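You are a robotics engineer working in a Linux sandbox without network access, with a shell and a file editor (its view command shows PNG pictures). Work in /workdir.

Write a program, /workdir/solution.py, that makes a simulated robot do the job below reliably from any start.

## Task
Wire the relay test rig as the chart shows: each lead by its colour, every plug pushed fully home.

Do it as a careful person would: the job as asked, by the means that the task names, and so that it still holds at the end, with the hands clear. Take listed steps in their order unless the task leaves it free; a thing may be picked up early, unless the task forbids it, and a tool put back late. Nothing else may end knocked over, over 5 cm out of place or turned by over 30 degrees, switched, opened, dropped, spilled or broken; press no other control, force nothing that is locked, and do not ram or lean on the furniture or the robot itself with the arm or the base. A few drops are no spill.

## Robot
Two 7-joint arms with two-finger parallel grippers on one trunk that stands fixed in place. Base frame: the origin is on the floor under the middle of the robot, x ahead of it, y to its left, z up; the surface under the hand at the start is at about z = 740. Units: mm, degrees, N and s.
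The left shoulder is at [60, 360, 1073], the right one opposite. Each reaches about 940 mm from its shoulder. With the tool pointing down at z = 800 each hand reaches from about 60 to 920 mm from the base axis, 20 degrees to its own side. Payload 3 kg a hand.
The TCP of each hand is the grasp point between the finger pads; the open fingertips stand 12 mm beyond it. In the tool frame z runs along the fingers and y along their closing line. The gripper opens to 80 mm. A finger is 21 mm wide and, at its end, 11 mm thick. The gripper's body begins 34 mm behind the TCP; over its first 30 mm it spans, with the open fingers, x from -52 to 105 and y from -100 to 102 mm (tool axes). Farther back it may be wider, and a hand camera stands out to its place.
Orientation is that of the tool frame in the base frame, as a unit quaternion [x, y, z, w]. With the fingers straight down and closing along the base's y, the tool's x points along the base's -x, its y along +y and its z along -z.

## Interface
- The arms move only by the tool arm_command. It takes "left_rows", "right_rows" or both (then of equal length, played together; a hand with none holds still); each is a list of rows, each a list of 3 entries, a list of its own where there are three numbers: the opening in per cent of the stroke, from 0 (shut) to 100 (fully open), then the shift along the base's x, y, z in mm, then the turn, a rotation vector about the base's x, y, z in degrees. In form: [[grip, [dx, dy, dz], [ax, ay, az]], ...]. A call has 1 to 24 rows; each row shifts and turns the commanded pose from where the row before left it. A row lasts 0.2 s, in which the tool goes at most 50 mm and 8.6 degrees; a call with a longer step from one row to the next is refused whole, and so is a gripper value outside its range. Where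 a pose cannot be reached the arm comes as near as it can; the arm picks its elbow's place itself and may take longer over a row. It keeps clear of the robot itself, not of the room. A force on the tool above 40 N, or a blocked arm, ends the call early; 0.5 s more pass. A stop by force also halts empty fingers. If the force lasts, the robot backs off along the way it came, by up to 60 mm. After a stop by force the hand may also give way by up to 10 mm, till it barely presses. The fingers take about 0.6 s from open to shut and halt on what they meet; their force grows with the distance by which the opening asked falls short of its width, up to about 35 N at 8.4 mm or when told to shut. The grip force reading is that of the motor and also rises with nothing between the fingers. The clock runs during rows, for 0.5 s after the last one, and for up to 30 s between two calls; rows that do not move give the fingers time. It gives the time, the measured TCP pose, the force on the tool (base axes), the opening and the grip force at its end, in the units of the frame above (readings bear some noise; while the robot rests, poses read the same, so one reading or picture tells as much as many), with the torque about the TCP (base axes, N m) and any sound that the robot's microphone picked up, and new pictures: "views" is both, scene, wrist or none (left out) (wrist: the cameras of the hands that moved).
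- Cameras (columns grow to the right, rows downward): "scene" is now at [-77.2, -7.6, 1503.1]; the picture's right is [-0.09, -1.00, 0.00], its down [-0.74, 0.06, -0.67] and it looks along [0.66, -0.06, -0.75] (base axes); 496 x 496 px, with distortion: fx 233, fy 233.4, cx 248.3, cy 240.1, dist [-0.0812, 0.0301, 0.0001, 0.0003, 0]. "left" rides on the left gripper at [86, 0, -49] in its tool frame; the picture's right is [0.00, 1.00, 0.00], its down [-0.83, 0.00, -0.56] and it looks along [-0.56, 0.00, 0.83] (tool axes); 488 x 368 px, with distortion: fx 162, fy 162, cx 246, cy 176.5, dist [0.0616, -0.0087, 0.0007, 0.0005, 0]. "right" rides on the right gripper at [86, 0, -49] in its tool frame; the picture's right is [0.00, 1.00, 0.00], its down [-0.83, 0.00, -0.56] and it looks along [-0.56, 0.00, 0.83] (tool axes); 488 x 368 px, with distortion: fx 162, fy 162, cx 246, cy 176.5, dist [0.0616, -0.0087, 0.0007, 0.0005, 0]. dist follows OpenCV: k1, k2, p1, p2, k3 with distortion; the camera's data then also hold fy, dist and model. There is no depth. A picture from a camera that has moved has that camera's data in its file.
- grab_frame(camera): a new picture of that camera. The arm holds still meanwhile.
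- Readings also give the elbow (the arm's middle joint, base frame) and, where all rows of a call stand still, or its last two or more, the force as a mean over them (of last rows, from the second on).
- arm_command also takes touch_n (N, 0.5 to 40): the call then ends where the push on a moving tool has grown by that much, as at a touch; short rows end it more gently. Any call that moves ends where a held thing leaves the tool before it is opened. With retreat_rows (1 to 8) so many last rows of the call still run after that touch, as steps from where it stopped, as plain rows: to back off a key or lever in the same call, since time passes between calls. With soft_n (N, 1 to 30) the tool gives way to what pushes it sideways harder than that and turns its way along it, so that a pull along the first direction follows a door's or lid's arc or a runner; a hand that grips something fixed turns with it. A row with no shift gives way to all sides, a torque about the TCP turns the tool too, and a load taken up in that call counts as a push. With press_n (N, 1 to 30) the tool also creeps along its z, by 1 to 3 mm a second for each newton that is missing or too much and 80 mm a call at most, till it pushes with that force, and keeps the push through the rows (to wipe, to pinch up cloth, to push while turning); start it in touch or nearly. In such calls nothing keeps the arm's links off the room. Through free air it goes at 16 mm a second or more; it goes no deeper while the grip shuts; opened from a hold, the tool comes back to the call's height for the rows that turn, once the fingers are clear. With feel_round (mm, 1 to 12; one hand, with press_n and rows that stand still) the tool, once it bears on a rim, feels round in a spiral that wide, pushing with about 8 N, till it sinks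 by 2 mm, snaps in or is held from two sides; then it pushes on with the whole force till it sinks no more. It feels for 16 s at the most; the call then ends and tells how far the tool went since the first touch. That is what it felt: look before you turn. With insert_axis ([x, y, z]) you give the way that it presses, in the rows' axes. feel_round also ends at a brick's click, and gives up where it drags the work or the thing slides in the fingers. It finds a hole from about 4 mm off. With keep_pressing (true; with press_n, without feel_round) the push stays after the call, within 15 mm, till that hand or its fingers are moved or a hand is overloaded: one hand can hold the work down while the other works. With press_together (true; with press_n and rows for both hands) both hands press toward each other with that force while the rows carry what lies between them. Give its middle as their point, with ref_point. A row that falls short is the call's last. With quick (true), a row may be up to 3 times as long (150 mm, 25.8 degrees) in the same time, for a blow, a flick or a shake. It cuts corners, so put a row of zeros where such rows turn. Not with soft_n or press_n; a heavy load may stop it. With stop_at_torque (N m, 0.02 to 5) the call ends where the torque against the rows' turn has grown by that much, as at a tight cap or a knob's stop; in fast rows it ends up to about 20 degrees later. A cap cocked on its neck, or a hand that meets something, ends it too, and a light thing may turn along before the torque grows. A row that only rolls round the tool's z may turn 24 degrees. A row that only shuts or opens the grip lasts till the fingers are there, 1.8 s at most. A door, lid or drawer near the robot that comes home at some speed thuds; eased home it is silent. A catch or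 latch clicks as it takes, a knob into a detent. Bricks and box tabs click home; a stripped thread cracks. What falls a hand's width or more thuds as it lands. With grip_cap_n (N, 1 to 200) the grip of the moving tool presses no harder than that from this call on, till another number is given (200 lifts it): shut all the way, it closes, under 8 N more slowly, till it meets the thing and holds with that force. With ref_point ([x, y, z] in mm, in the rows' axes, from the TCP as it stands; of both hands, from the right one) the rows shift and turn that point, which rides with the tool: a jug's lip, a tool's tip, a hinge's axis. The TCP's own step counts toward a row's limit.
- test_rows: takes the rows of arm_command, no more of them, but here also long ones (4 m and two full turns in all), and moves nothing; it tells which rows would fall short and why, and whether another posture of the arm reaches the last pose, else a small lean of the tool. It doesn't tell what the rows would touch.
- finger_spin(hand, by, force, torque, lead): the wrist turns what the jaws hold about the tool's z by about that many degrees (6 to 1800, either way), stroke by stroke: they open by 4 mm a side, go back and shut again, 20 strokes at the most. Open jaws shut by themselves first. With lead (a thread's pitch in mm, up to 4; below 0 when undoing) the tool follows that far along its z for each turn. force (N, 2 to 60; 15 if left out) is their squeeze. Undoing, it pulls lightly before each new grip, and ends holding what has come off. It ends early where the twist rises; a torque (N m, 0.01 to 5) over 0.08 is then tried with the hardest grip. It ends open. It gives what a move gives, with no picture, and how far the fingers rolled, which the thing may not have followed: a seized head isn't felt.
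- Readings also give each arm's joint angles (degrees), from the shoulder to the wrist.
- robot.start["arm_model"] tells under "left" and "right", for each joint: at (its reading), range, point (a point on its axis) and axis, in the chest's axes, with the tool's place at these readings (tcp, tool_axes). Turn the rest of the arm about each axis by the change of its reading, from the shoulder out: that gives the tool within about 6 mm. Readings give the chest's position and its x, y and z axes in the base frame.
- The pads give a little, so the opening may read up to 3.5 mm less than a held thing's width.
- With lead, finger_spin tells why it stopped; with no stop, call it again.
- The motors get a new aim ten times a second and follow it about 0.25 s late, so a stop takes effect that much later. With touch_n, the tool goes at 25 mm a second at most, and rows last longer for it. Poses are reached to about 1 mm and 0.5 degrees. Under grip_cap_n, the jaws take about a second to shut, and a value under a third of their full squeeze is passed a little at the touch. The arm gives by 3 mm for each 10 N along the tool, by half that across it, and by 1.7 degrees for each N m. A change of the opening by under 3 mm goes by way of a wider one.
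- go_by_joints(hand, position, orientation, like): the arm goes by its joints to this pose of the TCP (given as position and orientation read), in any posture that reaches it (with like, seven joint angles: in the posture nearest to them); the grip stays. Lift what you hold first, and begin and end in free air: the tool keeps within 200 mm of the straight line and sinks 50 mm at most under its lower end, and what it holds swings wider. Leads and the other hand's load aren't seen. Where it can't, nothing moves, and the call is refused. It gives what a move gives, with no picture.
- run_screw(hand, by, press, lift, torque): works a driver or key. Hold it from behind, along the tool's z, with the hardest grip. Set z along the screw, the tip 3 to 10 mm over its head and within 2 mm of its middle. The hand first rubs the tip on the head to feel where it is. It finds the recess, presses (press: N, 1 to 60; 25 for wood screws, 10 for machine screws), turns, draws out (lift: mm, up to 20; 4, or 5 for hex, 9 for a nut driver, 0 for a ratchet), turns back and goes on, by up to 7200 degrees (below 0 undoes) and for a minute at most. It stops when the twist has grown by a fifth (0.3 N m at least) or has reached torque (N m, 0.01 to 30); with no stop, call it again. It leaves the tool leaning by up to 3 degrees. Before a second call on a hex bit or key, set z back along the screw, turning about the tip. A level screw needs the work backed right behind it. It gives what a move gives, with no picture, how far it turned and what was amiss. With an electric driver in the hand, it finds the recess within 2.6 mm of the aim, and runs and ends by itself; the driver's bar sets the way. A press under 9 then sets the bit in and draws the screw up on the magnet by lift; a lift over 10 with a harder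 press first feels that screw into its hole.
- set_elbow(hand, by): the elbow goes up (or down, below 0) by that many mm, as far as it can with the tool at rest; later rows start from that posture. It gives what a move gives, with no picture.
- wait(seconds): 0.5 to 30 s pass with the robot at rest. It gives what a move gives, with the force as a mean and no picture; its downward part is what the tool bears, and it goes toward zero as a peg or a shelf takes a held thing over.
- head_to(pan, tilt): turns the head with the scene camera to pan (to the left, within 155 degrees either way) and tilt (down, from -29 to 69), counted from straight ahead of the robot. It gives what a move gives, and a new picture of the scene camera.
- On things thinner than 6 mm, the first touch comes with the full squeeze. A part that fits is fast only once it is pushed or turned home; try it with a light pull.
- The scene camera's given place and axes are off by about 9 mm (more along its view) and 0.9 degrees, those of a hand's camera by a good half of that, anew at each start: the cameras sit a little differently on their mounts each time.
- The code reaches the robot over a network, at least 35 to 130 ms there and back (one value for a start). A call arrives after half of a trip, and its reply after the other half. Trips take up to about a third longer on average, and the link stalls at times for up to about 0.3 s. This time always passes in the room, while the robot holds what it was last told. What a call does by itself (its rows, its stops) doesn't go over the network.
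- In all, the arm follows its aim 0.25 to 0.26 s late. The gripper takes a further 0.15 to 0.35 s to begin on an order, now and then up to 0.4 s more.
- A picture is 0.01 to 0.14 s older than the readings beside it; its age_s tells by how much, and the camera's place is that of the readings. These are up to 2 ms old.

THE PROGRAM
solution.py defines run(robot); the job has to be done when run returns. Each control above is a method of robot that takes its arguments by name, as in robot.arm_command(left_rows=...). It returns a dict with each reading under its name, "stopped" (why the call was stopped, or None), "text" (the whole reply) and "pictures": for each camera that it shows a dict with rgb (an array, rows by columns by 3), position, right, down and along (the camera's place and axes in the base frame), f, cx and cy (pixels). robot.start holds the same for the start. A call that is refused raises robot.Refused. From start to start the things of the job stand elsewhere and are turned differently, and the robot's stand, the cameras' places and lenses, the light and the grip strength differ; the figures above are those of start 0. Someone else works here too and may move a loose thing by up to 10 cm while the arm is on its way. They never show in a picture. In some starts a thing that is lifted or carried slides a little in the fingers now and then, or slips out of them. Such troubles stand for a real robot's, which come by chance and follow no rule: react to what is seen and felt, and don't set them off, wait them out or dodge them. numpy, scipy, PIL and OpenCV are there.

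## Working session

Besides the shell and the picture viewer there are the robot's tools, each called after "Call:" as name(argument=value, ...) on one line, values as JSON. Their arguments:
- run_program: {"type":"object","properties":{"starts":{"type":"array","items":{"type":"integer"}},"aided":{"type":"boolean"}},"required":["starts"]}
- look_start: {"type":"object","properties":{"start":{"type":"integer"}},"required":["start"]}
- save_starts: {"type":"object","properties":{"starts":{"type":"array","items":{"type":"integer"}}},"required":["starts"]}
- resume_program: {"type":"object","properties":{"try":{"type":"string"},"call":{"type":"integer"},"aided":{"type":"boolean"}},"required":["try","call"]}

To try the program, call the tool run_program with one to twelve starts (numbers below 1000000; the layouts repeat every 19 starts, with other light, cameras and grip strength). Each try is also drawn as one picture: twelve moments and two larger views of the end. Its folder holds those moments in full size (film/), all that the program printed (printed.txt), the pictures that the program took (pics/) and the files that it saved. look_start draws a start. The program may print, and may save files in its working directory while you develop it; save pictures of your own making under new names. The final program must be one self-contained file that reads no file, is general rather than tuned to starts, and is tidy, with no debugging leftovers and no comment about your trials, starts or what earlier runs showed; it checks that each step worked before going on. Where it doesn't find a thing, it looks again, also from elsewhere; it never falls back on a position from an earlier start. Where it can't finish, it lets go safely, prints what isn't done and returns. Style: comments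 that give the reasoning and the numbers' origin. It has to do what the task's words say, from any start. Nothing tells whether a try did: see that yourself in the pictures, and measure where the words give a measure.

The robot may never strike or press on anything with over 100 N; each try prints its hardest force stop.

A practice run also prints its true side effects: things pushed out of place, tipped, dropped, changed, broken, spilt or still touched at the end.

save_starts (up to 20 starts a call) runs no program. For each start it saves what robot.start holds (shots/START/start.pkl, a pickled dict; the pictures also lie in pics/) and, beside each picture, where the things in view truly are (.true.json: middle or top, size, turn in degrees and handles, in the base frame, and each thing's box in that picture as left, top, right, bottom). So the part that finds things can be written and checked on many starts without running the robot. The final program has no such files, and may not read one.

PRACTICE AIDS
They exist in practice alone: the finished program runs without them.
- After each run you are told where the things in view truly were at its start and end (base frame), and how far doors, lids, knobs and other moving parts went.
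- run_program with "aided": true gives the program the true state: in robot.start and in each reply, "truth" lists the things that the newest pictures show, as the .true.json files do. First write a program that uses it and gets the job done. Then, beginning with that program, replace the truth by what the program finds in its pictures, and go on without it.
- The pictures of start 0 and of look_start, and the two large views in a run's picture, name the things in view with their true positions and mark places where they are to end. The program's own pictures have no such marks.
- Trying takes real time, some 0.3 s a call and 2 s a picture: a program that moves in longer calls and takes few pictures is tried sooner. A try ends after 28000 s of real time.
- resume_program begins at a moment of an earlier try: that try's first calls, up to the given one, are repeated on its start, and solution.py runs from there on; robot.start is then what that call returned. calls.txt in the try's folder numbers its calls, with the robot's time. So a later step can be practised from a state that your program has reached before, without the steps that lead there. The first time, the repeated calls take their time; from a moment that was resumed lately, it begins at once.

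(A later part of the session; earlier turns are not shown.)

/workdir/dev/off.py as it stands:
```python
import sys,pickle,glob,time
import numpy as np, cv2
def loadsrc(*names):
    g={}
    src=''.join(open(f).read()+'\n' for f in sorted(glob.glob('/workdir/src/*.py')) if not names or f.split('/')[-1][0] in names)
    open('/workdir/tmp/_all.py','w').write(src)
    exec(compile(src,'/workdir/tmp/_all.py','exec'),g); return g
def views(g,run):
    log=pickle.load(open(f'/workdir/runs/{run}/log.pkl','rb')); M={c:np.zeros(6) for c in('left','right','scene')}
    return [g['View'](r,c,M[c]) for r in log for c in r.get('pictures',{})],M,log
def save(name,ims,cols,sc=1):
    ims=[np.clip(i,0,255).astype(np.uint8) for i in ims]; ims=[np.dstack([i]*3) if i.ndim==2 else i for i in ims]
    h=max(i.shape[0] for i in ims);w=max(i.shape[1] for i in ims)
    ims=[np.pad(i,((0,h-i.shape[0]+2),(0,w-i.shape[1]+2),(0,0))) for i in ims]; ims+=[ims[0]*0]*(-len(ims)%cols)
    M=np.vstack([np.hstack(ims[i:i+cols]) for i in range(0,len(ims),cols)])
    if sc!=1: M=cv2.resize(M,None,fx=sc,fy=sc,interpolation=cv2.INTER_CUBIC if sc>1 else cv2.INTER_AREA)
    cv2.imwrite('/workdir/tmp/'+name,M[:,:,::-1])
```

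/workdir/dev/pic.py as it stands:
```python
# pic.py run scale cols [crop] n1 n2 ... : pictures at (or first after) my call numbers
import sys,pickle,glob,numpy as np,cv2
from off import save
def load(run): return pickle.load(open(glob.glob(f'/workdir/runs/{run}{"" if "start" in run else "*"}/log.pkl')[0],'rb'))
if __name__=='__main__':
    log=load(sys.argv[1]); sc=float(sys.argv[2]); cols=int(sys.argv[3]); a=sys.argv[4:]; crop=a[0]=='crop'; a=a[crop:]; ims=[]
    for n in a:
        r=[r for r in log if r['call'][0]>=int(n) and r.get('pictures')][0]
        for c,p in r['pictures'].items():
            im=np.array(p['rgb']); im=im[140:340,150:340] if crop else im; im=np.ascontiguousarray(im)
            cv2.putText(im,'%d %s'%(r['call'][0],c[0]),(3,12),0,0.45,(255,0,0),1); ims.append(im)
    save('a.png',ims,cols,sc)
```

```bash
cd /workdir; sed -n 361,700p src/g_job.py
```

```text
    def plug_ways(self, grip):
        """Ways to where the hand sees the socket, and on into it. A loose lead is laid out on the way."""
        socket, lean, walls = grip.socket, grip.pose.lean, obstacles(self.boxes)
        roll = stance_at(socket, walls, lean).roll
        # A socket close before the shoulder leaves the wrist no room, so the hand turns to it from nearer.
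        distances = np.array([STAND_OFF, 90.0, 77.0, 68.0])
        facing = [socket_pose(socket, distance, CARRY_Z - SOCKET_Z, lean) for distance in distances]
        n = (np.minimum(grip.arm.chain.best(facing), 0.35) + distances / 500).argmax()
        then = [before_socket(socket, lean, roll, DROP, distances[n]), socket_pose(socket, SHOULDER - 4, DROP, lean, roll)]
        landing = self.landing(grip) if self.bench.loose(grip.plug.colour) == 2 else None
        for via in [facing[n]] + facing[:1] * int(n > 0):
            for way in self.routes(grip.arm, grip.pose, via) if landing is None else self.hung_ways(grip, landing, via):
                if via is facing[0] or grip.arm.chain.room(way[-6:]) > 4:
                    yield way + [facing[n]], then

    def fetch_ways(self, grip):
        """Ways to free spots from which the plug can be taken in line, even once the other sockets are full."""
        plug, bench = grip.plug, self.bench
        walls = obstacles(self.boxes, [socket for socket in self.empty() if socket != grip.socket])
        x, y, heading = (a.ravel() for a in np.meshgrid(np.arange(-210, -50, 11.0), np.arange(-500, 501, 12.5),
                                                        np.arange(-135, 136, 15.0)))
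        spots = np.c_[x + bench.middle[0], y + bench.middle[1], np.full(len(x), GRIP_Z)]
        moved, turned = np.linalg.norm(spots - plug.middle, axis=1), wrap(heading - plug.heading)
        cost = (turned / 65) ** 2 + moved / 250      # the stiff lead swings a plug back that is turned much
        cost[moved + np.abs(turned) < 45] = np.inf
        cost += grip.arm.chain.strain(spots, grip.pose.heading + turned, grip.hold.lean)
        takers = [arm for arm in self.arms if arm.sign == self.side(plug.colour) or bench.loose(plug.colour) < 2]
        for swing in (0, -turned / 3):
            cost += self.strain(grip.socket, spots, heading + swing, takers)
        for socket in self.wiring[plug.colour]:
            if socket.number in socket.box.filled:
                cost[np.linalg.norm(spots - socket_pose(socket, BODY + BOOT, 0.0).point, axis=1) > CABLE - 30] = np.inf
        for old in self.setbacks:
            cost += 0.5 * (np.linalg.norm(spots - old.plug.middle, axis=1) < 30)
        keep = np.argsort(cost)[:min(4000, np.isfinite(cost).sum())]
        for hold, weight in ((HOLDS[0], 2.0), (grip.hold, 0.7)):
            cost[keep] += weight * clutter(bench, plug.colour, spots[keep], heading[keep], hold)
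        offered = []
        for n in keep[np.argsort(cost[keep])]:
            pose = grip_pose(spots[n], heading[n], grip.hold)
            if (all(np.linalg.norm(spots[n] - spots[m]) + abs(heading[n] - heading[m]) > 40 for m in offered)
                    and all(clearance(walls, grip_pose(spots[n], heading[n] + swing, HOLDS[0]), 22.0) > 12
                            for swing in (0, -turned[n] / 3))
                    and clearance(walls, pose, grip.hold.opening) > 8):
                offered.append(n)
                for way in islice(self.routes(grip.arm, grip.pose, pose), 1):
                    end = pose._replace(heading=way[-1].heading + wrap(pose.heading - way[-1].heading))
                    yield way + [end], self.descent(grip._replace(pose=end))[::-1]

    # -- Handling ------------------------------------------------------------
    def sight_plug(self, grip, radius, sure=True):
        """The same grip on the plug as a new picture shows it; None if it is gone or
        worse off. Unless it has to be sure, a plug that is merely hidden counts as there."""
        shown = self.bench.update([grip.arm.look()], radius)
        shown = [p for p in (shown if sure else self.bench.plugs[grip.plug.colour])
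                 if p.colour == grip.plug.colour and np.linalg.norm(p.middle - grip.plug.middle) < 40
                 and abs(wrap(p.heading - grip.plug.heading)) < 40]
        new = next((g for plug in shown for g in self.grips(plug, grip.arm, grip.hold, obstacles(self.boxes))
                    if g.errand == grip.errand), None)
        say('  sighted', [(p.middle, round(p.heading), round(p.fit, 2)) for p in shown], new and round(new.cost, 2))
        if not new or new.cost > grip.cost + 1:
            return None
        return new._replace(pose=new.pose._replace(heading=grip.pose.heading + wrap(new.pose.heading - grip.pose.heading)))

    def approach(self, grip, then):
        """Brings the open fingers just over a plug, looking twice on the way in case it was moved."""
        arm = grip.arm
        arm.opening = PEEP
        top, *down = self.descent(grip)
        grip = self.use(arm) and arm.travel(top, [*down, grip.pose, *then]) and self.sight_plug(grip, 450.0, sure=False)
        if not grip:
            return None
        down, walls = self.descent(grip), obstacles(self.boxes)
        if clearance(walls, down[-1], PEEP) < 6:
            arm.set_grip(grip.hold.opening)
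        feeling = {'touch_n': 8.0} if clearance(walls, down[-1], arm.opening) < 12 else {}
        return arm.carry(*down, mm=35, rest=1, **feeling) and self.sight_plug(grip, 130.0)

    def take(self, grip):
        """Grips the plug and lifts it. Returns how far its axis runs under the TCP, or None."""
        arm, hold = grip.arm, grip.hold
        over = lifted(grip.pose, hold.z + 14)
        arm.set_grip(hold.opening)
        if not arm.ready(over, grip.pose) or not arm.move(over, mm=12, rest=1):
            return None
        arm.settle(over)
        if arm.move(arm.aim._replace(point=arm.aim.point - 14 * UP), mm=4, rest=1, touch_n=3.5) and not hold.lean:
            arm.settle(grip.pose)
        short = arm.read('position')[2] - hold.z
        say('  down', arm.read('position') - grip.pose.point, arm.read('force'))
        if short > 6:      # on top of a plug
            return None
        arm.set_grip(0.0)
        say('  shut', arm.read('grip_width'), arm.read('finger_force'), arm.read('force'), arm.read('position') - grip.pose.point)
        narrow, wide = hold.widths
        if narrow < arm.read('grip_width') < wide:
            self.bench.forget(grip.plug.colour)
            self.stowed.pop(grip.plug.colour, None)
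            if arm.move(lifted(arm.aim, GRIP_Z + 30), mm=12) and narrow < arm.read('grip_width') < wide:
                return DROP + short
            self.set_down(arm, hold.z, hold.opening)
        else:
            arm.set_grip(hold.opening)
        return None

    def set_down(self, arm, z, opening):
        """Lowers the hand to z or till it or its load touches, and opens it."""
        if arm.read('grip_width') > 2:
            way = [lifted(arm.aim, z + 25)]
            if arm.aim.point[2] > z + 26 and arm.chain.room(steps(arm.aim, way)) > 5:
                arm.carry(*way, mm=25)
            arm.ready(lifted(arm.aim, z))
            arm.move(lifted(arm.aim, z + 0.5), mm=5, touch_n=3.5)
        arm.set_grip(opening)

    def plug_in(self, grip, drop):
        """From before the socket: finds the hole and pushes the plug home. True once it is in."""
        arm, socket, colour, lean = grip.arm, grip.socket, grip.plug.colour, grip.pose.lean
        lookout = arm.aim
        distance = -socket.box.local(lookout.point)[0]
        # The picture doesn't tell how the plug tips in the fingers, so a miss is tried again higher and lower.
        for rise in (drop, drop + 4.5, drop - 4.5):
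            view = arm.look()
            shoulder = held_shoulder(view, colour, drop)
            say('  held', shoulder, arm.read('grip_width'), TRUTH(arm, colour))
            if not shoulder or not SHOULDER - 8 < shoulder < SHOULDER + 5:
                return False
            if not self.resight(view, socket) and distance > 85:      # from nearer, the camera only grazes the panel
                return False
            stance, way = stance_at(socket, obstacles(self.boxes), lean, shoulder), along(socket.box.heading)
            say('  stance', stance)
            if stance.room < 0 and shoulder < SHOULDER - 2:      # it has slid, and the palm needs that length
                return False

            def pose(depth):
                return socket_pose(socket, shoulder + PIN - depth, rise, lean, stance.roll)

            def depth():
                return (arm.read('position') - pose(0).point) @ way

            arm.heard, found = '', False
            clear = before_socket(socket, lean, stance.roll, rise, distance)
            if arm.carry(clear, mm=18) and arm.ready(pose(-15), pose(PIN)) and arm.move(pose(-15), pose(-5), mm=15, rest=1):
                arm.settle(pose(-5))
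                say('  before', arm.read('position') - pose(-5).point, arm.read('force'), TRUTH(arm, colour), socket.box.sockets()[socket.number])
                arm.move(arm.aim._replace(point=arm.aim.point + 10 * way), mm=1.5, touch_n=3.0)
                say('  touch %.1f' % depth(), arm.read('position') - pose(depth()).point)
                arm.press(way, 10.0, 5, feel_round=5.0)
                say('  felt %.1f' % depth(), arm.read('position') - pose(depth()).point, arm.heard)
                found = depth() > 4
                if found and self.push_home(arm, socket, depth):
                    return True
                arm.move(arm.aim._replace(point=arm.aim.point - (depth() + 12) * way), mm=6)
            arm.carry(clear, lookout, mm=20, rest=1)
            if found:
                break
        return False

    def push_home(self, arm, socket, depth):
        """The spring pin takes about 8 N and the lightest instrument slides at 15, so a
        plug that binds is rocked in instead of pushed harder. It snaps as it gets home."""
        way = along(socket.box.heading)
        arm.press(way, 10.0, 8)
        for degrees in (2.0, 3.5, 5.0, 5.0, 5.0, 5.0, 5.0):
            say('  pushed %.1f' % depth(), arm.read('force'), arm.read('torque') * 10, arm.heard)
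            if 'snap' in arm.heard:
                break
            arm.wiggle(way, 10.0, socket.box.sockets()[socket.number] + 4 * way, degrees)
        return 'snap' in arm.heard or depth() > PIN - 2

    def leave(self, arm, socket):
        """Lets go of a plug in its socket and draws the fingers off it, up and back."""
        arm.set_grip(20.0)
        way = along(socket.box.heading)
        off = arm.aim._replace(point=arm.aim.point - 14 * way + 16 * rolled_up(arm.aim.heading, arm.aim.roll))
        arm.move(off, mm=14)
        arm.carry(*arm.easiest([off._replace(point=at_height(off.point - 20 * way, HIGH - 25))])[0], mm=20)

    def inspect(self, arm, socket):
        """Looks down on a socket and those beside it: {socket: mm short of home}.
        A plug that isn't there counts as loose again."""
        pose = socket_pose(socket, 65.0, HIGH - SOCKET_Z)
        poses = [pose._replace(heading=pose.heading + outward * arm.sign) for outward in (0, 20, 40)]
        view = self.look_from(arm, *(poses[n] for n in np.argsort(-np.minimum(arm.chain.best(poses), 0.3), kind='stable')))
        short, box = {}, socket.box
        for k, colour in list(box.filled.items()) if view else ():
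            if abs(k - socket.number) <= 1:
                out = standing_out(view, Socket(box, k), colour)
                say('  seat', colour, box.name, k, out)
                if out is None:
                    del box.filled[k]
                else:
                    short[Socket(box, k)] = out
        return short

    def reseat(self, arm, socket, short):
        """Takes hold of a plug that stands out of its socket and pushes it again."""
        stance = stance_at(socket, obstacles(self.boxes))
        over, pose = (socket_pose(socket, SHOULDER + short + back, DROP + up, stance.lean, stance.roll)
                      for back, up in ((14, 25), (0, 0)))
        arm.opening, arm.heard = 20.0, ''
        if arm.carry(lifted(over, HIGH), over, mm=20) and arm.ready(pose) and arm.move(pose, mm=5, touch_n=5.0):
            arm.set_grip(0.0)
            self.push_home(arm, socket, lambda: PIN - short + (arm.read('position') - pose.point) @ along(pose.heading))
        self.leave(arm, socket)

    def check(self, arm, socket):
        """True if the plug is home, if need be after pushing it twice more."""
        for attempt in range(3):
            short = self.inspect(arm, socket).get(socket)
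            if short is None or short < 2.5:
                return short is not None
            if attempt < 2:
                self.reseat(arm, socket, short)
        return False

    def handle(self, grip, plan):
        """One errand with one plug. False if it came to nothing."""
        say('%.0f' % grip.arm.reply['time'], 'GRIP', grip.errand, grip.plug.colour, grip.plug.middle, round(grip.plug.heading), grip.arm.side, grip.hold.turn, round(grip.hold.lean), grip.socket.box.name, grip.socket.number)
        grip = self.approach(grip, plan.way + plan.then)
        plan = grip and self.plan(grip, grip.arm.joints(), [plan])
        if not plan:
            return False
        way = plan.way
        arm, socket, colour, lane = grip.arm, grip.socket, grip.plug.colour, self.free_lane(grip.plug.colour)
        drop = self.take(grip)
        if not drop:
            return False
        self.fetched[colour] = 0 if grip.errand == 'plug' else self.fetched[colour] + (grip.errand == 'fetch' or colour in self.due)
        plugging = grip.errand == 'plug'
        carried = arm.hoist(way if plugging else way[:-1])
        say('  carried', carried, arm.read('joint angles'), arm.read('grip_width'))
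        if carried and not plugging:
            if grip.errand == 'stow':
                self.stowed[colour] = lane
            self.set_down(arm, way[-1].point[2], grip.hold.opening)
            return True
        if carried and self.plug_in(grip, drop):
            socket.box.filled[socket.number] = colour
            self.leave(arm, socket)
            home = self.check(arm, socket)
            say('  IN', home, TRUTH(arm, colour))
            return home
        # Whatever went wrong, a plug that is still held is laid on a free spot.
        if arm.read('grip_width') > 2:
            here = grip.plug._replace(middle=arm.aim.point, heading=arm.aim.heading + grip.hold.turn)
            plan = self.plan(grip._replace(plug=here, pose=arm.aim, errand='fetch'), arm.joints())
            arm.carry(*(plan.way[:-1] if plan else ()), mm=32)
        self.set_down(arm, grip.hold.z, grip.hold.opening)
        return False

    def unseated(self):
        """Goes over all the plugs once more, since later leads may have pulled at them."""
        sockets = [Socket(box, k) for box in self.boxes for k in sorted(box.filled)]
        bad = []
        for socket in sorted(sockets, key=lambda s: s.box.sockets()[s.number][1]):
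            arm = self.arms[0 if socket.box.sockets()[socket.number][1] > 0 else 1]
            if socket.number in socket.box.filled and not self.check(arm, socket):
                bad.append(socket)
        return [socket for socket in bad if socket.number in socket.box.filled]

    def wire(self):
        """Works till all sockets are full or no way is left; returns the plugs that aren't home."""
        searches = 0
        for _ in range(60):
            if not self.empty():
                unseated = self.unseated()
                if not self.empty():
                    return unseated
            grip, plan = self.choose()
            lost = [c for c in COLOURS if self.bench.loose(c) and not self.bench.plugs[c]]
            if searches < (2 if grip else 6) and (not grip or (lost and grip.errand == 'plug')):
                say('SEARCH', lost)
                dx, z = ((0, 40), (40, 10), (-40, 80))[searches % 3]
                for arm in self.arms:
                    self.overview(arm, [(dx + x, y) for x, y in ((220, 480), (0, 480), (-185, 420), (-185, 180), (-185, -60))], HIGH + z)
                searches += 1
            elif grip:
                worked = self.handle(grip, plan)
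                if not worked:
                    say('  SETBACK')
                    self.setbacks.append(grip)
                self.look_after(grip, worked)
            else:
                break
        return self.unseated()

    def look_after(self, grip, worked):
        """Looks where the lead has gone, and at those that it may have moved."""
        arm, colour = grip.arm, grip.plug.colour
        if not self.bench.loose(colour):
            return
        if arm.rise():
            self.bench.update([arm.look()])
        spots = [(-185, 300)]
        if colour in self.stowed or not worked:
            spots.insert(0, (0, 480))
        if self.in_front() or not worked:
            spots += [(-185, 50), (-185, -200)]
        self.overview(arm, spots)

    def let_go(self):
        """Puts down whatever the hands hold."""
        for arm in self.arms:
            arm.resync()
            if arm.opening == 0:
                self.set_down(arm, GRIP_Z, 22.0)

    def run(self):
        """Does the job; returns what is left undone."""
        front = self.find_jig()
        if front is None or not any(self.find_instruments(front, back) for back in (0, 30, -20)):
            return ['the instruments were not found']
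        if not self.read_wiring():
            return ['the chart could not be read']
        unseated = self.wire()
        return [f'{colour} plug not home in {socket.box.name} {socket.box.terminals[socket.number][0]}'
                for colour in COLOURS for socket in self.wiring[colour] if socket in self.empty() + unseated]


def run(robot):
    job = Job(robot)
    try:
        undone = job.run()
    except robot.Refused as refusal:
        undone = [f'a move was refused ({refusal})']
        job.let_go()
    for arm in job.arms:
        arm.park()
    print('Not done: ' + '; '.join(undone) if undone else 'The rig is wired as the chart shows.')
```

```bash
cd /workdir; cat src/c_chart.py src/d_leads.py; cat dev/build.sh dev/ed.py; cp -r src tmp/src_v4c
```

```text
# ---------------------------------------------------------------------------
# The chart
# ---------------------------------------------------------------------------
def read_chart(view, jig):
    """{colour: its two (instrument, terminal number)}, or None if unreadable.

    The chart draws all twelve terminals in one row: a dot in the lead's colour
    where one goes, a ring where none does. A reading counts only if the twelve
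    marks are evenly spread and show each colour exactly twice."""
    step = 1.5
    # Seen on an upright plane about where the chart stands, the row is straight.
    z, y = np.meshgrid(np.arange(1350, 850, -step), jig.pose[1] + np.arange(400, -400, -step), indexing='ij')
    rgb, seen = view.sample(np.stack([np.full_like(y, jig.pose[0] + 260), y, z], -1))
    paper = cv2.blur(cv2.dilate(cv2.blur(rgb, (5, 5)), np.ones((21, 21), np.uint8)), (21, 21))
    ratio = rgb / paper
    ink = cv2.GaussianBlur(np.clip(1 - ratio.min(-1), 0, 1) * seen, (0, 0), 3.0)
    shares = colour_shares(cv2.blur(ratio, (3, 3)))
    peaks = np.argwhere((ink >= cv2.dilate(ink, np.ones((5, 5), np.uint8))) & (ink > 0.15))
    if len(peaks) < 12:
        return None
    table = np.array([shares[c][tuple(peaks.T)] for c in COLOURS])
    kind = np.where(table.max(0) > 0.6, table.argmax(0), len(COLOURS))
    strength = ink[tuple(peaks.T)]
    terminals = [(name, k) for name, spec in INSTRUMENTS.items() for k in range(len(spec[-1]))]
    # The gap between two instruments is a fifth wider than that inside one.
    slots = np.cumsum([1.2 if k == 0 else 1.0 for _, k in terminals])
    slots = (slots - slots[0]) / (slots[-1] - slots[0])
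    span = peaks[None] - peaks[:, None]
    wide = (span[..., 1] * step > 240) & (span[..., 1] * step < 480) & (np.abs(span[..., 0]) < 0.15 * span[..., 1])
    first, last = np.nonzero(wide)
    miss, nearest = cKDTree(peaks).query(peaks[first, None] + slots[:, None] * span[first, last, None])
    counts = (kind[nearest][..., None] == np.arange(len(COLOURS))).sum(1)
    valid = (miss.max(1) < 0.033 * span[first, last, 1]) & (counts == 2).all(1)
    if not valid.any():
        return None
    row = kind[nearest[np.where(valid, strength[nearest].sum(1) - 0.03 * miss.sum(1), -np.inf).argmax()]]
    return {colour: [terminals[n] for n in np.flatnonzero(row == c)] for c, colour in enumerate(COLOURS)}

# ---------------------------------------------------------------------------
# The leads on the table
# ---------------------------------------------------------------------------
class Plug(namedtuple('Plug', 'colour middle heading fit')):
    """middle is that of the body, heading the way the pin points."""

    def at(self, ahead):
        return self.middle + np.asarray(ahead)[..., None] * along(self.heading)


def patch(ahead, aside):
    return np.stack(np.meshgrid(ahead, aside, indexing='ij'), -1).reshape(-1, 2).astype(float)


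def placed(shape, point, heading):
    """Points (ahead, to the left) put down at a point and heading; both may be arrays."""
    heading = np.asarray(heading, float)
    return (np.asarray(point)[..., None, :2] + shape[:, :1] * along(heading)[..., None, :2]
            + shape[:, 1:] * along(heading + 90)[..., None, :2])


def table_shares(view, boxes, points):
    """A picture laid on a grid of points (1 mm) just over the table: per lead
    colour how much of each it covers, and which of them the picture shows."""
    eye, low = view.pose()[0], points[0, 0]
    rgb, seen = view.sample(points)
    seen &= np.linalg.norm(points - eye, axis=-1) < 1.9 * (eye[2] - low[2])     # within 58 degrees of straight down
    for box in boxes:
        seen[seen] = ~box.hides(eye, points[seen], 3.0)
        behind = box.local(points)
        seen &= (behind[..., 0] < 0) | (np.abs(behind[..., 1]) > box.width / 2)     # the chart's dark foot is there
    seen = seen.astype(np.uint8)
    for box in boxes:
        for socket in box.sockets()[list(box.filled)]:     # plugs in sockets hide the table, too
            outline = placed(patch((0, -BODY - BOOT - 4), (-11, 11)), socket, box.heading) - eye[:2]
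            outline = eye[:2] + outline * (eye[2] - low[2]) / (eye[2] - SOCKET_Z) - low[:2]
            cv2.fillConvexPoly(seen, cv2.convexHull(outline[:, ::-1].round().astype(np.int32)), 0)
    seen = seen > 0
    bright = rgb[seen & (rgb.sum(-1) >= np.median(rgb[seen].sum(-1)))] if seen.any() else np.ones((1, 3))
    ratio = rgb / np.median(bright, 0)
    # The bare table's brightness: what is left when dark things under 31 mm wide are closed over.
    level = np.where(seen, cv2.blur(ratio.min(-1), (3, 3)), 0).astype(np.float32)
    bare = cv2.morphologyEx(level, cv2.MORPH_CLOSE, cv2.getStructuringElement(cv2.MORPH_ELLIPSE, (31, 31)))
    shares = colour_shares(ratio / np.maximum(bare, 0.3)[..., None])
    shares = {colour: (share * seen).astype(np.float32) for colour, share in shares.items()}
    # Gloss makes a black plug look hollow from straight above.
    black = cv2.morphologyEx(shares.pop('black') * (bare > 0.4), cv2.MORPH_CLOSE, cv2.getStructuringElement(cv2.MORPH_ELLIPSE, (9, 9)))
    shares['black'] = np.clip(black - sum(shares.values()), 0, 1)
    return shares, seen


def window(low, high, origin):
    return tuple(slice(int(a), int(b)) for a, b in zip(low - origin, high - origin))


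class Scan:
    """The table between two corners, 1 mm a pixel; each spot is from the nearest picture that shows it."""

    def __init__(self, views, boxes, low, high):
        self.low, self.z = low, TABLE + PLUG_RADIUS
        x, y = np.meshgrid(*(np.arange(a, b) for a, b in zip(low, high)), indexing='ij')
        points = np.stack([x, y, np.full_like(x, self.z)], -1)
        self.shares = {colour: np.zeros(x.shape, np.float32) for colour in COLOURS}
        self.sight = np.full(points.shape, 1e4)      # from the camera to each spot
        for view in views:
            eye = view.pose()[0]
            part = window(*(np.clip(np.floor(eye[:2] + side * 1.62 * (eye[2] - self.z)), low, high) for side in (-1, 1)), low)
            if min(x[part].shape) < 40:
                continue
            shares, seen = table_shares(view, boxes, points[part])
            sight = points[part] - eye
            nearer = seen & (np.linalg.norm(sight, axis=-1) < np.linalg.norm(self.sight[part], axis=-1))
            self.sight[part][nearer] = sight[nearer]
            for colour in COLOURS:
                self.shares[colour][part][nearer] = shares[colour][nearer]
        self.seen = self.sight[..., 2] < 0
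        self.any = np.clip(sum(self.shares.values()), 0, 1)

    def read(self, layer, points):
        index = np.moveaxis(points[..., :2] - self.low, -1, 0)
        return map_coordinates(layer.astype(np.float32, copy=False), index, order=1)

    def plugs(self, colour):
        """The plugs of a colour, best first: a bar as wide as a plug's body, with
        its colour at neither side nor in front, and the lead going on behind."""
        own = self.shares[colour]
        covered = np.maximum(own, 0.6 * self.any)     # another lead may lie across it
        thick = cv2.blur(own, (9, 9))
        seeds = np.argwhere(thick[::2, ::2] > 0.7) * 2 + self.low
        seeds = seeds[np.argsort(-self.read(cv2.blur(own, (21, 21)), seeds))[:2500]]
        body, tail = patch(np.arange(-15, 16, 5), (-4, 0, 4)), patch((-22, -26, -30), (-1.5, 1.5))
        flanks = patch(np.arange(-15, 16, 7.5), (-10, 10))
        front, waist = patch((22, 26), (-5, -3.5, 3.5, 5)), patch((-24, -28), (-6, 6))
        lead = patch((23, 29, 35, 40), (-1, 1))
        headings = np.arange(-180, 180, 10.0)

        def mean(layer, shape):
            return self.read(layer, placed(shape, seeds[:, None], headings)).mean(-1)

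        if not len(seeds):
            return []
        fill = 0.5 * (mean(own, body) + mean(covered, body))
        shape = fill - 0.6 * mean(own, flanks) - 0.35 * mean(own, front) - 0.2 * mean(own, waist)
        score = shape + 0.25 * (mean(covered, tail) - mean(own, lead))
        score[(fill < 0.7) | (shape < 0.55)] = 0
        found = []
        while score.max() > 0.75:
            n, k = np.unravel_index(score.argmax(), score.shape)
            plug = self._refine(Plug(colour, at_height(seeds[n], self.z), headings[k], score[n, k]))
            score[(np.linalg.norm(seeds - seeds[n], axis=1) < 22) | (np.linalg.norm(seeds - plug.at(-25.0)[:2], axis=1) < 22)] = 0
            if self.shows(plug):
                found.append(plug)
        return found

    def shows(self, plug):
        return self.read(self.seen, placed(patch((-22, 0, 24), (-6, 6)), plug.middle, plug.heading)).min() > 0.9

    def _refine(self, plug):
        """Centres the plug on its body's outline and sets it by the shoulder."""
        own = self.shares[plug.colour]
        ahead, aside = np.arange(-13, 14, 2.0), np.arange(-10, 10.1, 0.5)
        for _ in range(3):
            cut = self.read(own, placed(patch(ahead, aside), plug.middle, plug.heading)).reshape(len(ahead), -1)
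            width = cut.sum(1) + 1e-6
            whole = np.exp(-((width - np.percentile(width, 65)) / 3) ** 2) + 0.02
            slope, offset = np.polyfit(ahead, cut @ aside / width, 1, w=whole)
            plug = plug._replace(middle=plug.middle + offset * along(plug.heading + 90),
                                 heading=plug.heading + np.degrees(np.arctan(slope)))
            ends = np.arange(8, 26, 0.5)
            cut = self.read(own, placed(patch(ends, (-4, 4)), plug.middle, plug.heading)).reshape(len(ends), -1)
            shoulder = ends[0] + 0.5 * np.clip(cut.mean(1) / 0.9, 0, 1).sum()
            # Seen at a slant, the body's height draws its outline out.
            sight = self.sight[tuple(np.clip(plug.middle[:2] - self.low, 0, np.subtract(own.shape, 1)).astype(int))]
            shoulder -= 0.8 * PLUG_RADIUS * abs(sight @ along(plug.heading) / sight[2])
            plug = plug._replace(middle=plug.at(float(np.clip(shoulder - BODY / 2, -2, 2))))
        return plug._replace(heading=wrap(plug.heading))


class Bench:
    """The newest view of every spot round the instruments, and the loose plugs there."""

    def __init__(self, boxes):
        self.boxes = boxes
        self.middle = np.mean([box.pose[:2] for box in boxes], 0)
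        # The bench ends about 280 mm before the panels, 420 behind them and 610 to each side.
        self.low, size = np.floor(self.middle - (320, 620)), (740, 1240)
        self.high = self.low + size
        self.shares = {colour: np.full(size, 0.03, np.float32) for colour in COLOURS}     # unseen isn't quite free
        self.plugs = {colour: [] for colour in COLOURS}
        self.sums = {}

    def loose(self, colour):
        """How many plugs of this lead are not in a socket."""
        return 2 - sum(list(box.filled.values()).count(colour) for box in self.boxes)

    def update(self, views, radius=450.0):
        """Takes in pictures; returns the plugs that they show."""
        if not views:
            return []
        eyes = np.array([view.pose()[0][:2] for view in views])
        low, high = (np.clip(np.floor(corner), self.low, self.high) for corner in (eyes.min(0) - radius, eyes.max(0) + radius))
        if (high - low).min() < 40:
            return []
        scan = Scan(views, self.boxes, low, high)
        shown, self.sums = [], {}
        for colour in COLOURS:
            self.shares[colour][window(low, high, self.low)][scan.seen] = scan.shares[colour][scan.seen]
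            new = scan.plugs(colour) if self.loose(colour) else []
            if colour == 'black':      # against the floor, the bench's front edge may look like a black plug
                new = [p for p in new if p.middle[0] > self.middle[0] - 262]
            old = [p for p in self.plugs[colour]
                   if not scan.shows(p) and all(np.linalg.norm(p.middle - q.middle) > 30 for q in new)]
            # A plug fits by 1 or more; two strands of a lead side by side come to 0.9 at most.
            self.plugs[colour] = sorted(new + old, key=lambda p: p.fit < 0.92)[:self.loose(colour)]
            shown += [p for p in self.plugs[colour] if any(p is q for q in new)]
        return shown

    def forget(self, colour):
        """For a lead that has been picked up."""
        self.shares[colour][:], self.plugs[colour], self.sums = 0.0, [], {}

    def read(self, layer, points):
        return map_coordinates(layer, np.moveaxis(points[..., :2] - self.low, -1, 0), order=1, cval=0.1)

    def others(self, colour, width=1):
        """How much the leads of other colours cover each spot; with a width of 7, only their plugs."""
        if (colour, width) not in self.sums:
            kernel = cv2.getStructuringElement(cv2.MORPH_ELLIPSE, (width, width))
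            self.sums[colour, width] = np.minimum(sum(cv2.morphologyEx(share, cv2.MORPH_OPEN, kernel)
                                                      for c, share in self.shares.items() if c != colour), 1)
        return self.sums[colour, width]

    def trace(self, colour):
        """Points along a loose lead from shoulder to shoulder: the cheapest way on a 2 mm
        grid, where its own colour costs least and the bare table most."""
        own, others = self.shares[colour][::2, ::2], self.others(colour)[::2, ::2]
        cost = (1 + (1 - own) * (24 - 18 * others)).ravel()
        index = np.arange(cost.size).reshape(own.shape)
        pairs = ((index[1:], index[:-1]), (index[:, 1:], index[:, :-1]),
                 (index[1:, 1:], index[:-1, :-1]), (index[1:, :-1], index[:-1, 1:]))
        a, b = (np.concatenate([pair[k].ravel() for pair in pairs]) for k in (0, 1))
        length = np.concatenate([np.full(pair[0].size, step) for pair, step in zip(pairs, (1, 1, 1.41, 1.41))])
        start, end = (index[tuple(((plug.middle[:2] - self.low) / 2).astype(int))] for plug in self.plugs[colour])
        graph = coo_matrix((length * (cost[a] + cost[b]), (a, b)), shape=(cost.size,) * 2)
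        before = dijkstra(graph, directed=False, indices=start, return_predecessors=True)[1]
        way = [end]
        while way[-1] != start:
            way.append(before[way[-1]])
        bodies = [plug.at(np.arange(2, 15, 2.0))[:, :2] for plug in self.plugs[colour]]
        return np.concatenate([self.low + 2 * np.stack(np.unravel_index(way, own.shape), -1)] + bodies)

    def covered(self):
        """Per loose lead, about how many others lie on it: where two cross,
        the upper one shows on the track of the lower, and not the other way round."""
        tracks = {c: self.trace(c) for c in COLOURS if len(self.plugs[c]) == 2}
        hidden = {(lower, upper): 2 * np.clip(self.read(self.shares[upper], track) - self.read(self.shares[lower], track), 0, 1).sum()
                  for lower, track in tracks.items() for upper in COLOURS}
        say('  hidden', {a[:3] + '<' + b[:3]: round(float(v), 1) for (a, b), v in hidden.items() if v > 0.5})
        # A lead is 4 mm thick. Where a plug doesn't show, something may well lie on it.
        return {lower: sum(np.clip((hidden[lower, upper] - hidden.get((upper, lower), 0)) / 4, 0, 1) for upper in COLOURS)
                if lower in tracks else 0.6 for lower in COLOURS}


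def plug_profile(view, colour, origin, heading, ahead):
    """A plug's colour sampled on a level plane through origin, along a line
    and 10 mm to each side: an array of len(ahead) by 41. Gloss is closed over."""
    wide = np.arange(-40, 40.1, 0.5)
    points = placed(patch(ahead, wide), origin, heading)
    rgb, seen = view.sample(np.c_[points, np.full(len(points), origin[2])])
    pale = rgb[seen & (rgb.sum(-1) >= np.percentile(rgb[seen].sum(-1), 70))] if seen.any() else np.ones((1, 3))
    share = colour_shares(rgb / np.median(pale, 0))[colour].reshape(len(ahead), -1)
    return cv2.morphologyEx(share.astype(np.float32), cv2.MORPH_CLOSE, np.ones((1, 15), np.uint8))[:, np.abs(wide) <= 10]
#!/bin/bash
cd /workdir
if [ "$1" = final ]; then cat src/*.py | grep -v '^ *say(' > solution.py; else cat src/*.py dev/rec.py $1 > solution.py; fi
python3 -m py_compile solution.py && wc -l solution.py
def sub(f,a,b):
    s=open('/workdir/src/'+f).read(); assert s.count(a)==1,(f,a[:50],s.count(a)); open('/workdir/src/'+f,'w').write(s.replace(a,b))
def between(f,a,b,new):
    s=open('/workdir/src/'+f).read(); assert s.count(a)==1,(f,a); i=s.index(a); j=s.index(b,i); open('/workdir/src/'+f,'w').write(s[:i]+new+s[j:])
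```

```bash
cd /workdir; grep -l retrace runs/*/q.txt 2>/dev/null | head; cat dev/rec.py; cat dev/sum.sh; cat dev/ctx.py; cat dev/t13b.py | head -60; df -h /workdir | tail -1; ls runs | tail -20
```

```text
import pickle,time,traceback
class Rec:
    def __init__(s,r): s.r=r; s.log=[]; s.start=r.start; s.Refused=r.Refused; s.n=0
    def __getattr__(s,n):
        f=getattr(s.r,n)
        def g(**k):
            s.n+=1
            try: rep=f(**k)
            except s.Refused as e:
                say('    refused',n,np.round(k.get('position',0)),str(e)[:100]); raise
            if n!='test_rows':
                rep['call']=(s.n,n,k); s.log.append(rep)
                st=rep['stopped'] or ''
                if (st and 'as much as was asked' not in st and 'it sank' not in st) or 'out of reach' in rep['text']: say('    !',n,st[:110],[l[:160] for l in rep['text'].split('\n') if 'reach' in l])
                if rep.get('heard','snap')!='snap': say('    heard',rep['heard'])
            elif 'every row' not in rep['text']: say('    ?',rep['text'][28:150])
            return rep
        return g
LOGF=open('q.txt','w'); REC=[]
def say(*a): print('[%d]'%(REC[0].n if REC else 0),*a,file=LOGF,flush=True)
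def TRUTH(arm,colour):
    p=arm.read('position'); T=[t for t in arm.reply.get('truth',[]) if t['name']==colour+' banana plug']
    if not T: return ''
    t=min(T,key=lambda t:np.linalg.norm(t['centre']-p)); d=t['centre']-p; h=arm.aim.heading
    return 'true',t['centre'],np.array([d@along(h)+8,d@along(h+90),d[2]]),t.get('tilt')
np.set_printoptions(precision=1,suppress=True,linewidth=200,legacy='1.25')
_run=run
def run(robot):
    r=Rec(robot); REC.append(r)
    try: _run(r)
    except Exception: say(traceback.format_exc()); print('CRASH')
    pickle.dump(r.log,open('log.pkl','wb'))
#!/bin/bash
# short story of a run
grep -E 'GRIP|SETBACK|SEARCH|  IN|spot|refused|!|heard|Traceback|Error' $1/q.txt | grep -v 'heard pop' | sed -E "s/\('true'.*//; s/ +/ /g; s/ 746\. ?//; s/ 756\.7//; s/arm_command stopped in row//; s/\(the readings.*//; s/! set_elbow.*out of reach.*/!E/; s/! arm_command.*out of reach.*/!R/; s/refused go_by_joints.*/!J/; s/\.[0-9]?([] ])/\1/g; s/SETBACK/SB/; s/ left / L /; s/ right / R /; s/\] [0-9]+ GRIP/] GRIP/" | cut -c1-${2:-110} | awk '{ if ($0 ~ /GRIP|SEARCH/) {sub(/GRIP /,""); printf "\n%s", $0} else {sub(/^\[[0-9]+\]/,""); printf "%s", $0} } END {print ""}'
# offline context of a run: boxes and mounts from q.txt, views by my call number
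from off import *
from pic import load
import re
g=loadsrc(); g['say']=print; g['TRUTH']=lambda *a:''; globals().update({k:v for k,v in g.items() if k!='run'})
np.set_printoptions(precision=2,suppress=True,linewidth=200,legacy='1.25')
def context(run):
    log=load(run); q=open(glob.glob(f'/workdir/runs/{run}{"" if "start" in run else "*"}/q.txt')[0]).read()
    l=[l for l in q.split('\n') if ' survey ' in l][-1]; A=[np.array(eval(a)) for a in re.findall(r'array\((\[.*?\])\)',l)]
    boxes=[Instrument(n,p) for n,p in zip(('jig','supply','meter'),A)]; M={'left':A[3],'right':A[4],'scene':np.zeros(6)}
    def view(n):
        r=[r for r in log if r['call'][0]>=n and r.get('pictures')][0]; c=list(r['pictures'])[0]; v=View(r,c,M[c]); v.reply=r; return v
    return log,boxes,view
C={'green':(0,200,0),'black':(255,255,255),'red':(255,0,0),'yellow':(255,220,0),'blue':(60,90,255)}
def paint(sc,plugs=()):
    im=sum(sc.shares[c][...,None]*np.array(C[c]) for c in COLOURS)+(~sc.seen)[...,None]*50.
    im=np.ascontiguousarray(np.clip(im,0,255).astype(np.uint8))
    for p in plugs:
        q=(placed(np.array([[-17,-9],[-17,9],[17,9],[35,0],[17,-9.]]),p.middle,p.heading)-sc.low)[:,::-1]
        cv2.polylines(im,[(q*8).round().astype(np.int32)],True,(255,0,255),1,cv2.LINE_AA,3)
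    return im[::-1,::-1]
from t13 import *
def attempt(p,errand,holds,arms):
    G=sorted([x for arm in arms for h in holds for x in job.grips(p,arm,h,obstacles(job.boxes)) if x.errand==errand],key=lambda x:x.cost)
    best=None
    for x in G:
        w=job.plan(x)
        if w and (not best or w.ease>best[0].ease): best=w,x
        if w and w.ease>0.3: break
    return ('%s%d'%(best[1].arm.side[0],best[0].ease*10),best[0].way,best[1]) if best else ('-!!' if not G else 'X!!',None,None)
for i in map(int,sys.argv[1:]):
    setup(i); m=job.bench.middle; t=time.time(); far={}; out=[]
    job.due=[]
    for k,c in enumerate(('red','blue','green','yellow','black')):
        s=job.side(c); p=Plug(c,at_height(m+(-210+25*k,s*(150+40*k)*(-1 if k==4 else 1)),746),s*(75+k*8.)*(-0.6 if k==4 else 1),1.2)
        txt,w,x=attempt(p,'stow',[HOLDS[0 if k%2==0 else 3]],job.arms)
        if w: job.stowed[c]=job.free_lane(c); far[c]=Plug(c,at_height(w[-1].point+12*along(w[-1].heading),746),w[-1].heading,1.2)
        out.append(txt+('x%dh%d'%(w[-1].point[0]-m[0],w[-1].heading) if w else ''))
    print(i,m.round(),'stow',*out); out=[]; job.due=COLOURS
    for c in ('black','yellow','green','blue','red'):
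        if c not in far: continue
        s=job.side(c); near=Plug(c,at_height((max(far[c].middle[0]-440,m[0]-190),m[1]+s*450),746),s*165.,1.2)
        txt,w,x=attempt(far[c],'plug',HOLDS[:2],job.arms); t2,w2,x2=attempt(near,'plug',HOLDS[:2],job.arms); out.append('| '+c[:3]+' '+txt+' '+t2+':'); x=x or x2
        if not x: continue
        L=job.landing(x); x.socket.box.filled[x.socket.number]=c
        for h in (40,60,85):
            txt,w,y=attempt(Plug(c,at_height(L+(30,-30*s,0),746),h*s*1.,1.2),'plug',HOLDS[:2],job.arms); out.append(txt)
        so=job.empty(c)[0]; so.box.filled[so.number]=c
    print('  ',*out,'%.0fs'%(time.time()-t),flush=True)
/dev/vda        252G  3.1G   79G   4% /
030_start13
030_start130
030_start142
031_start9
032_start142
032_start200
032_start201
032_start202
032_start206
032_start207
032_start208
032_start217
033_start228
033_start229
033_start231
033_start232
033_start236
033_start239
033_start242
033_start245
```

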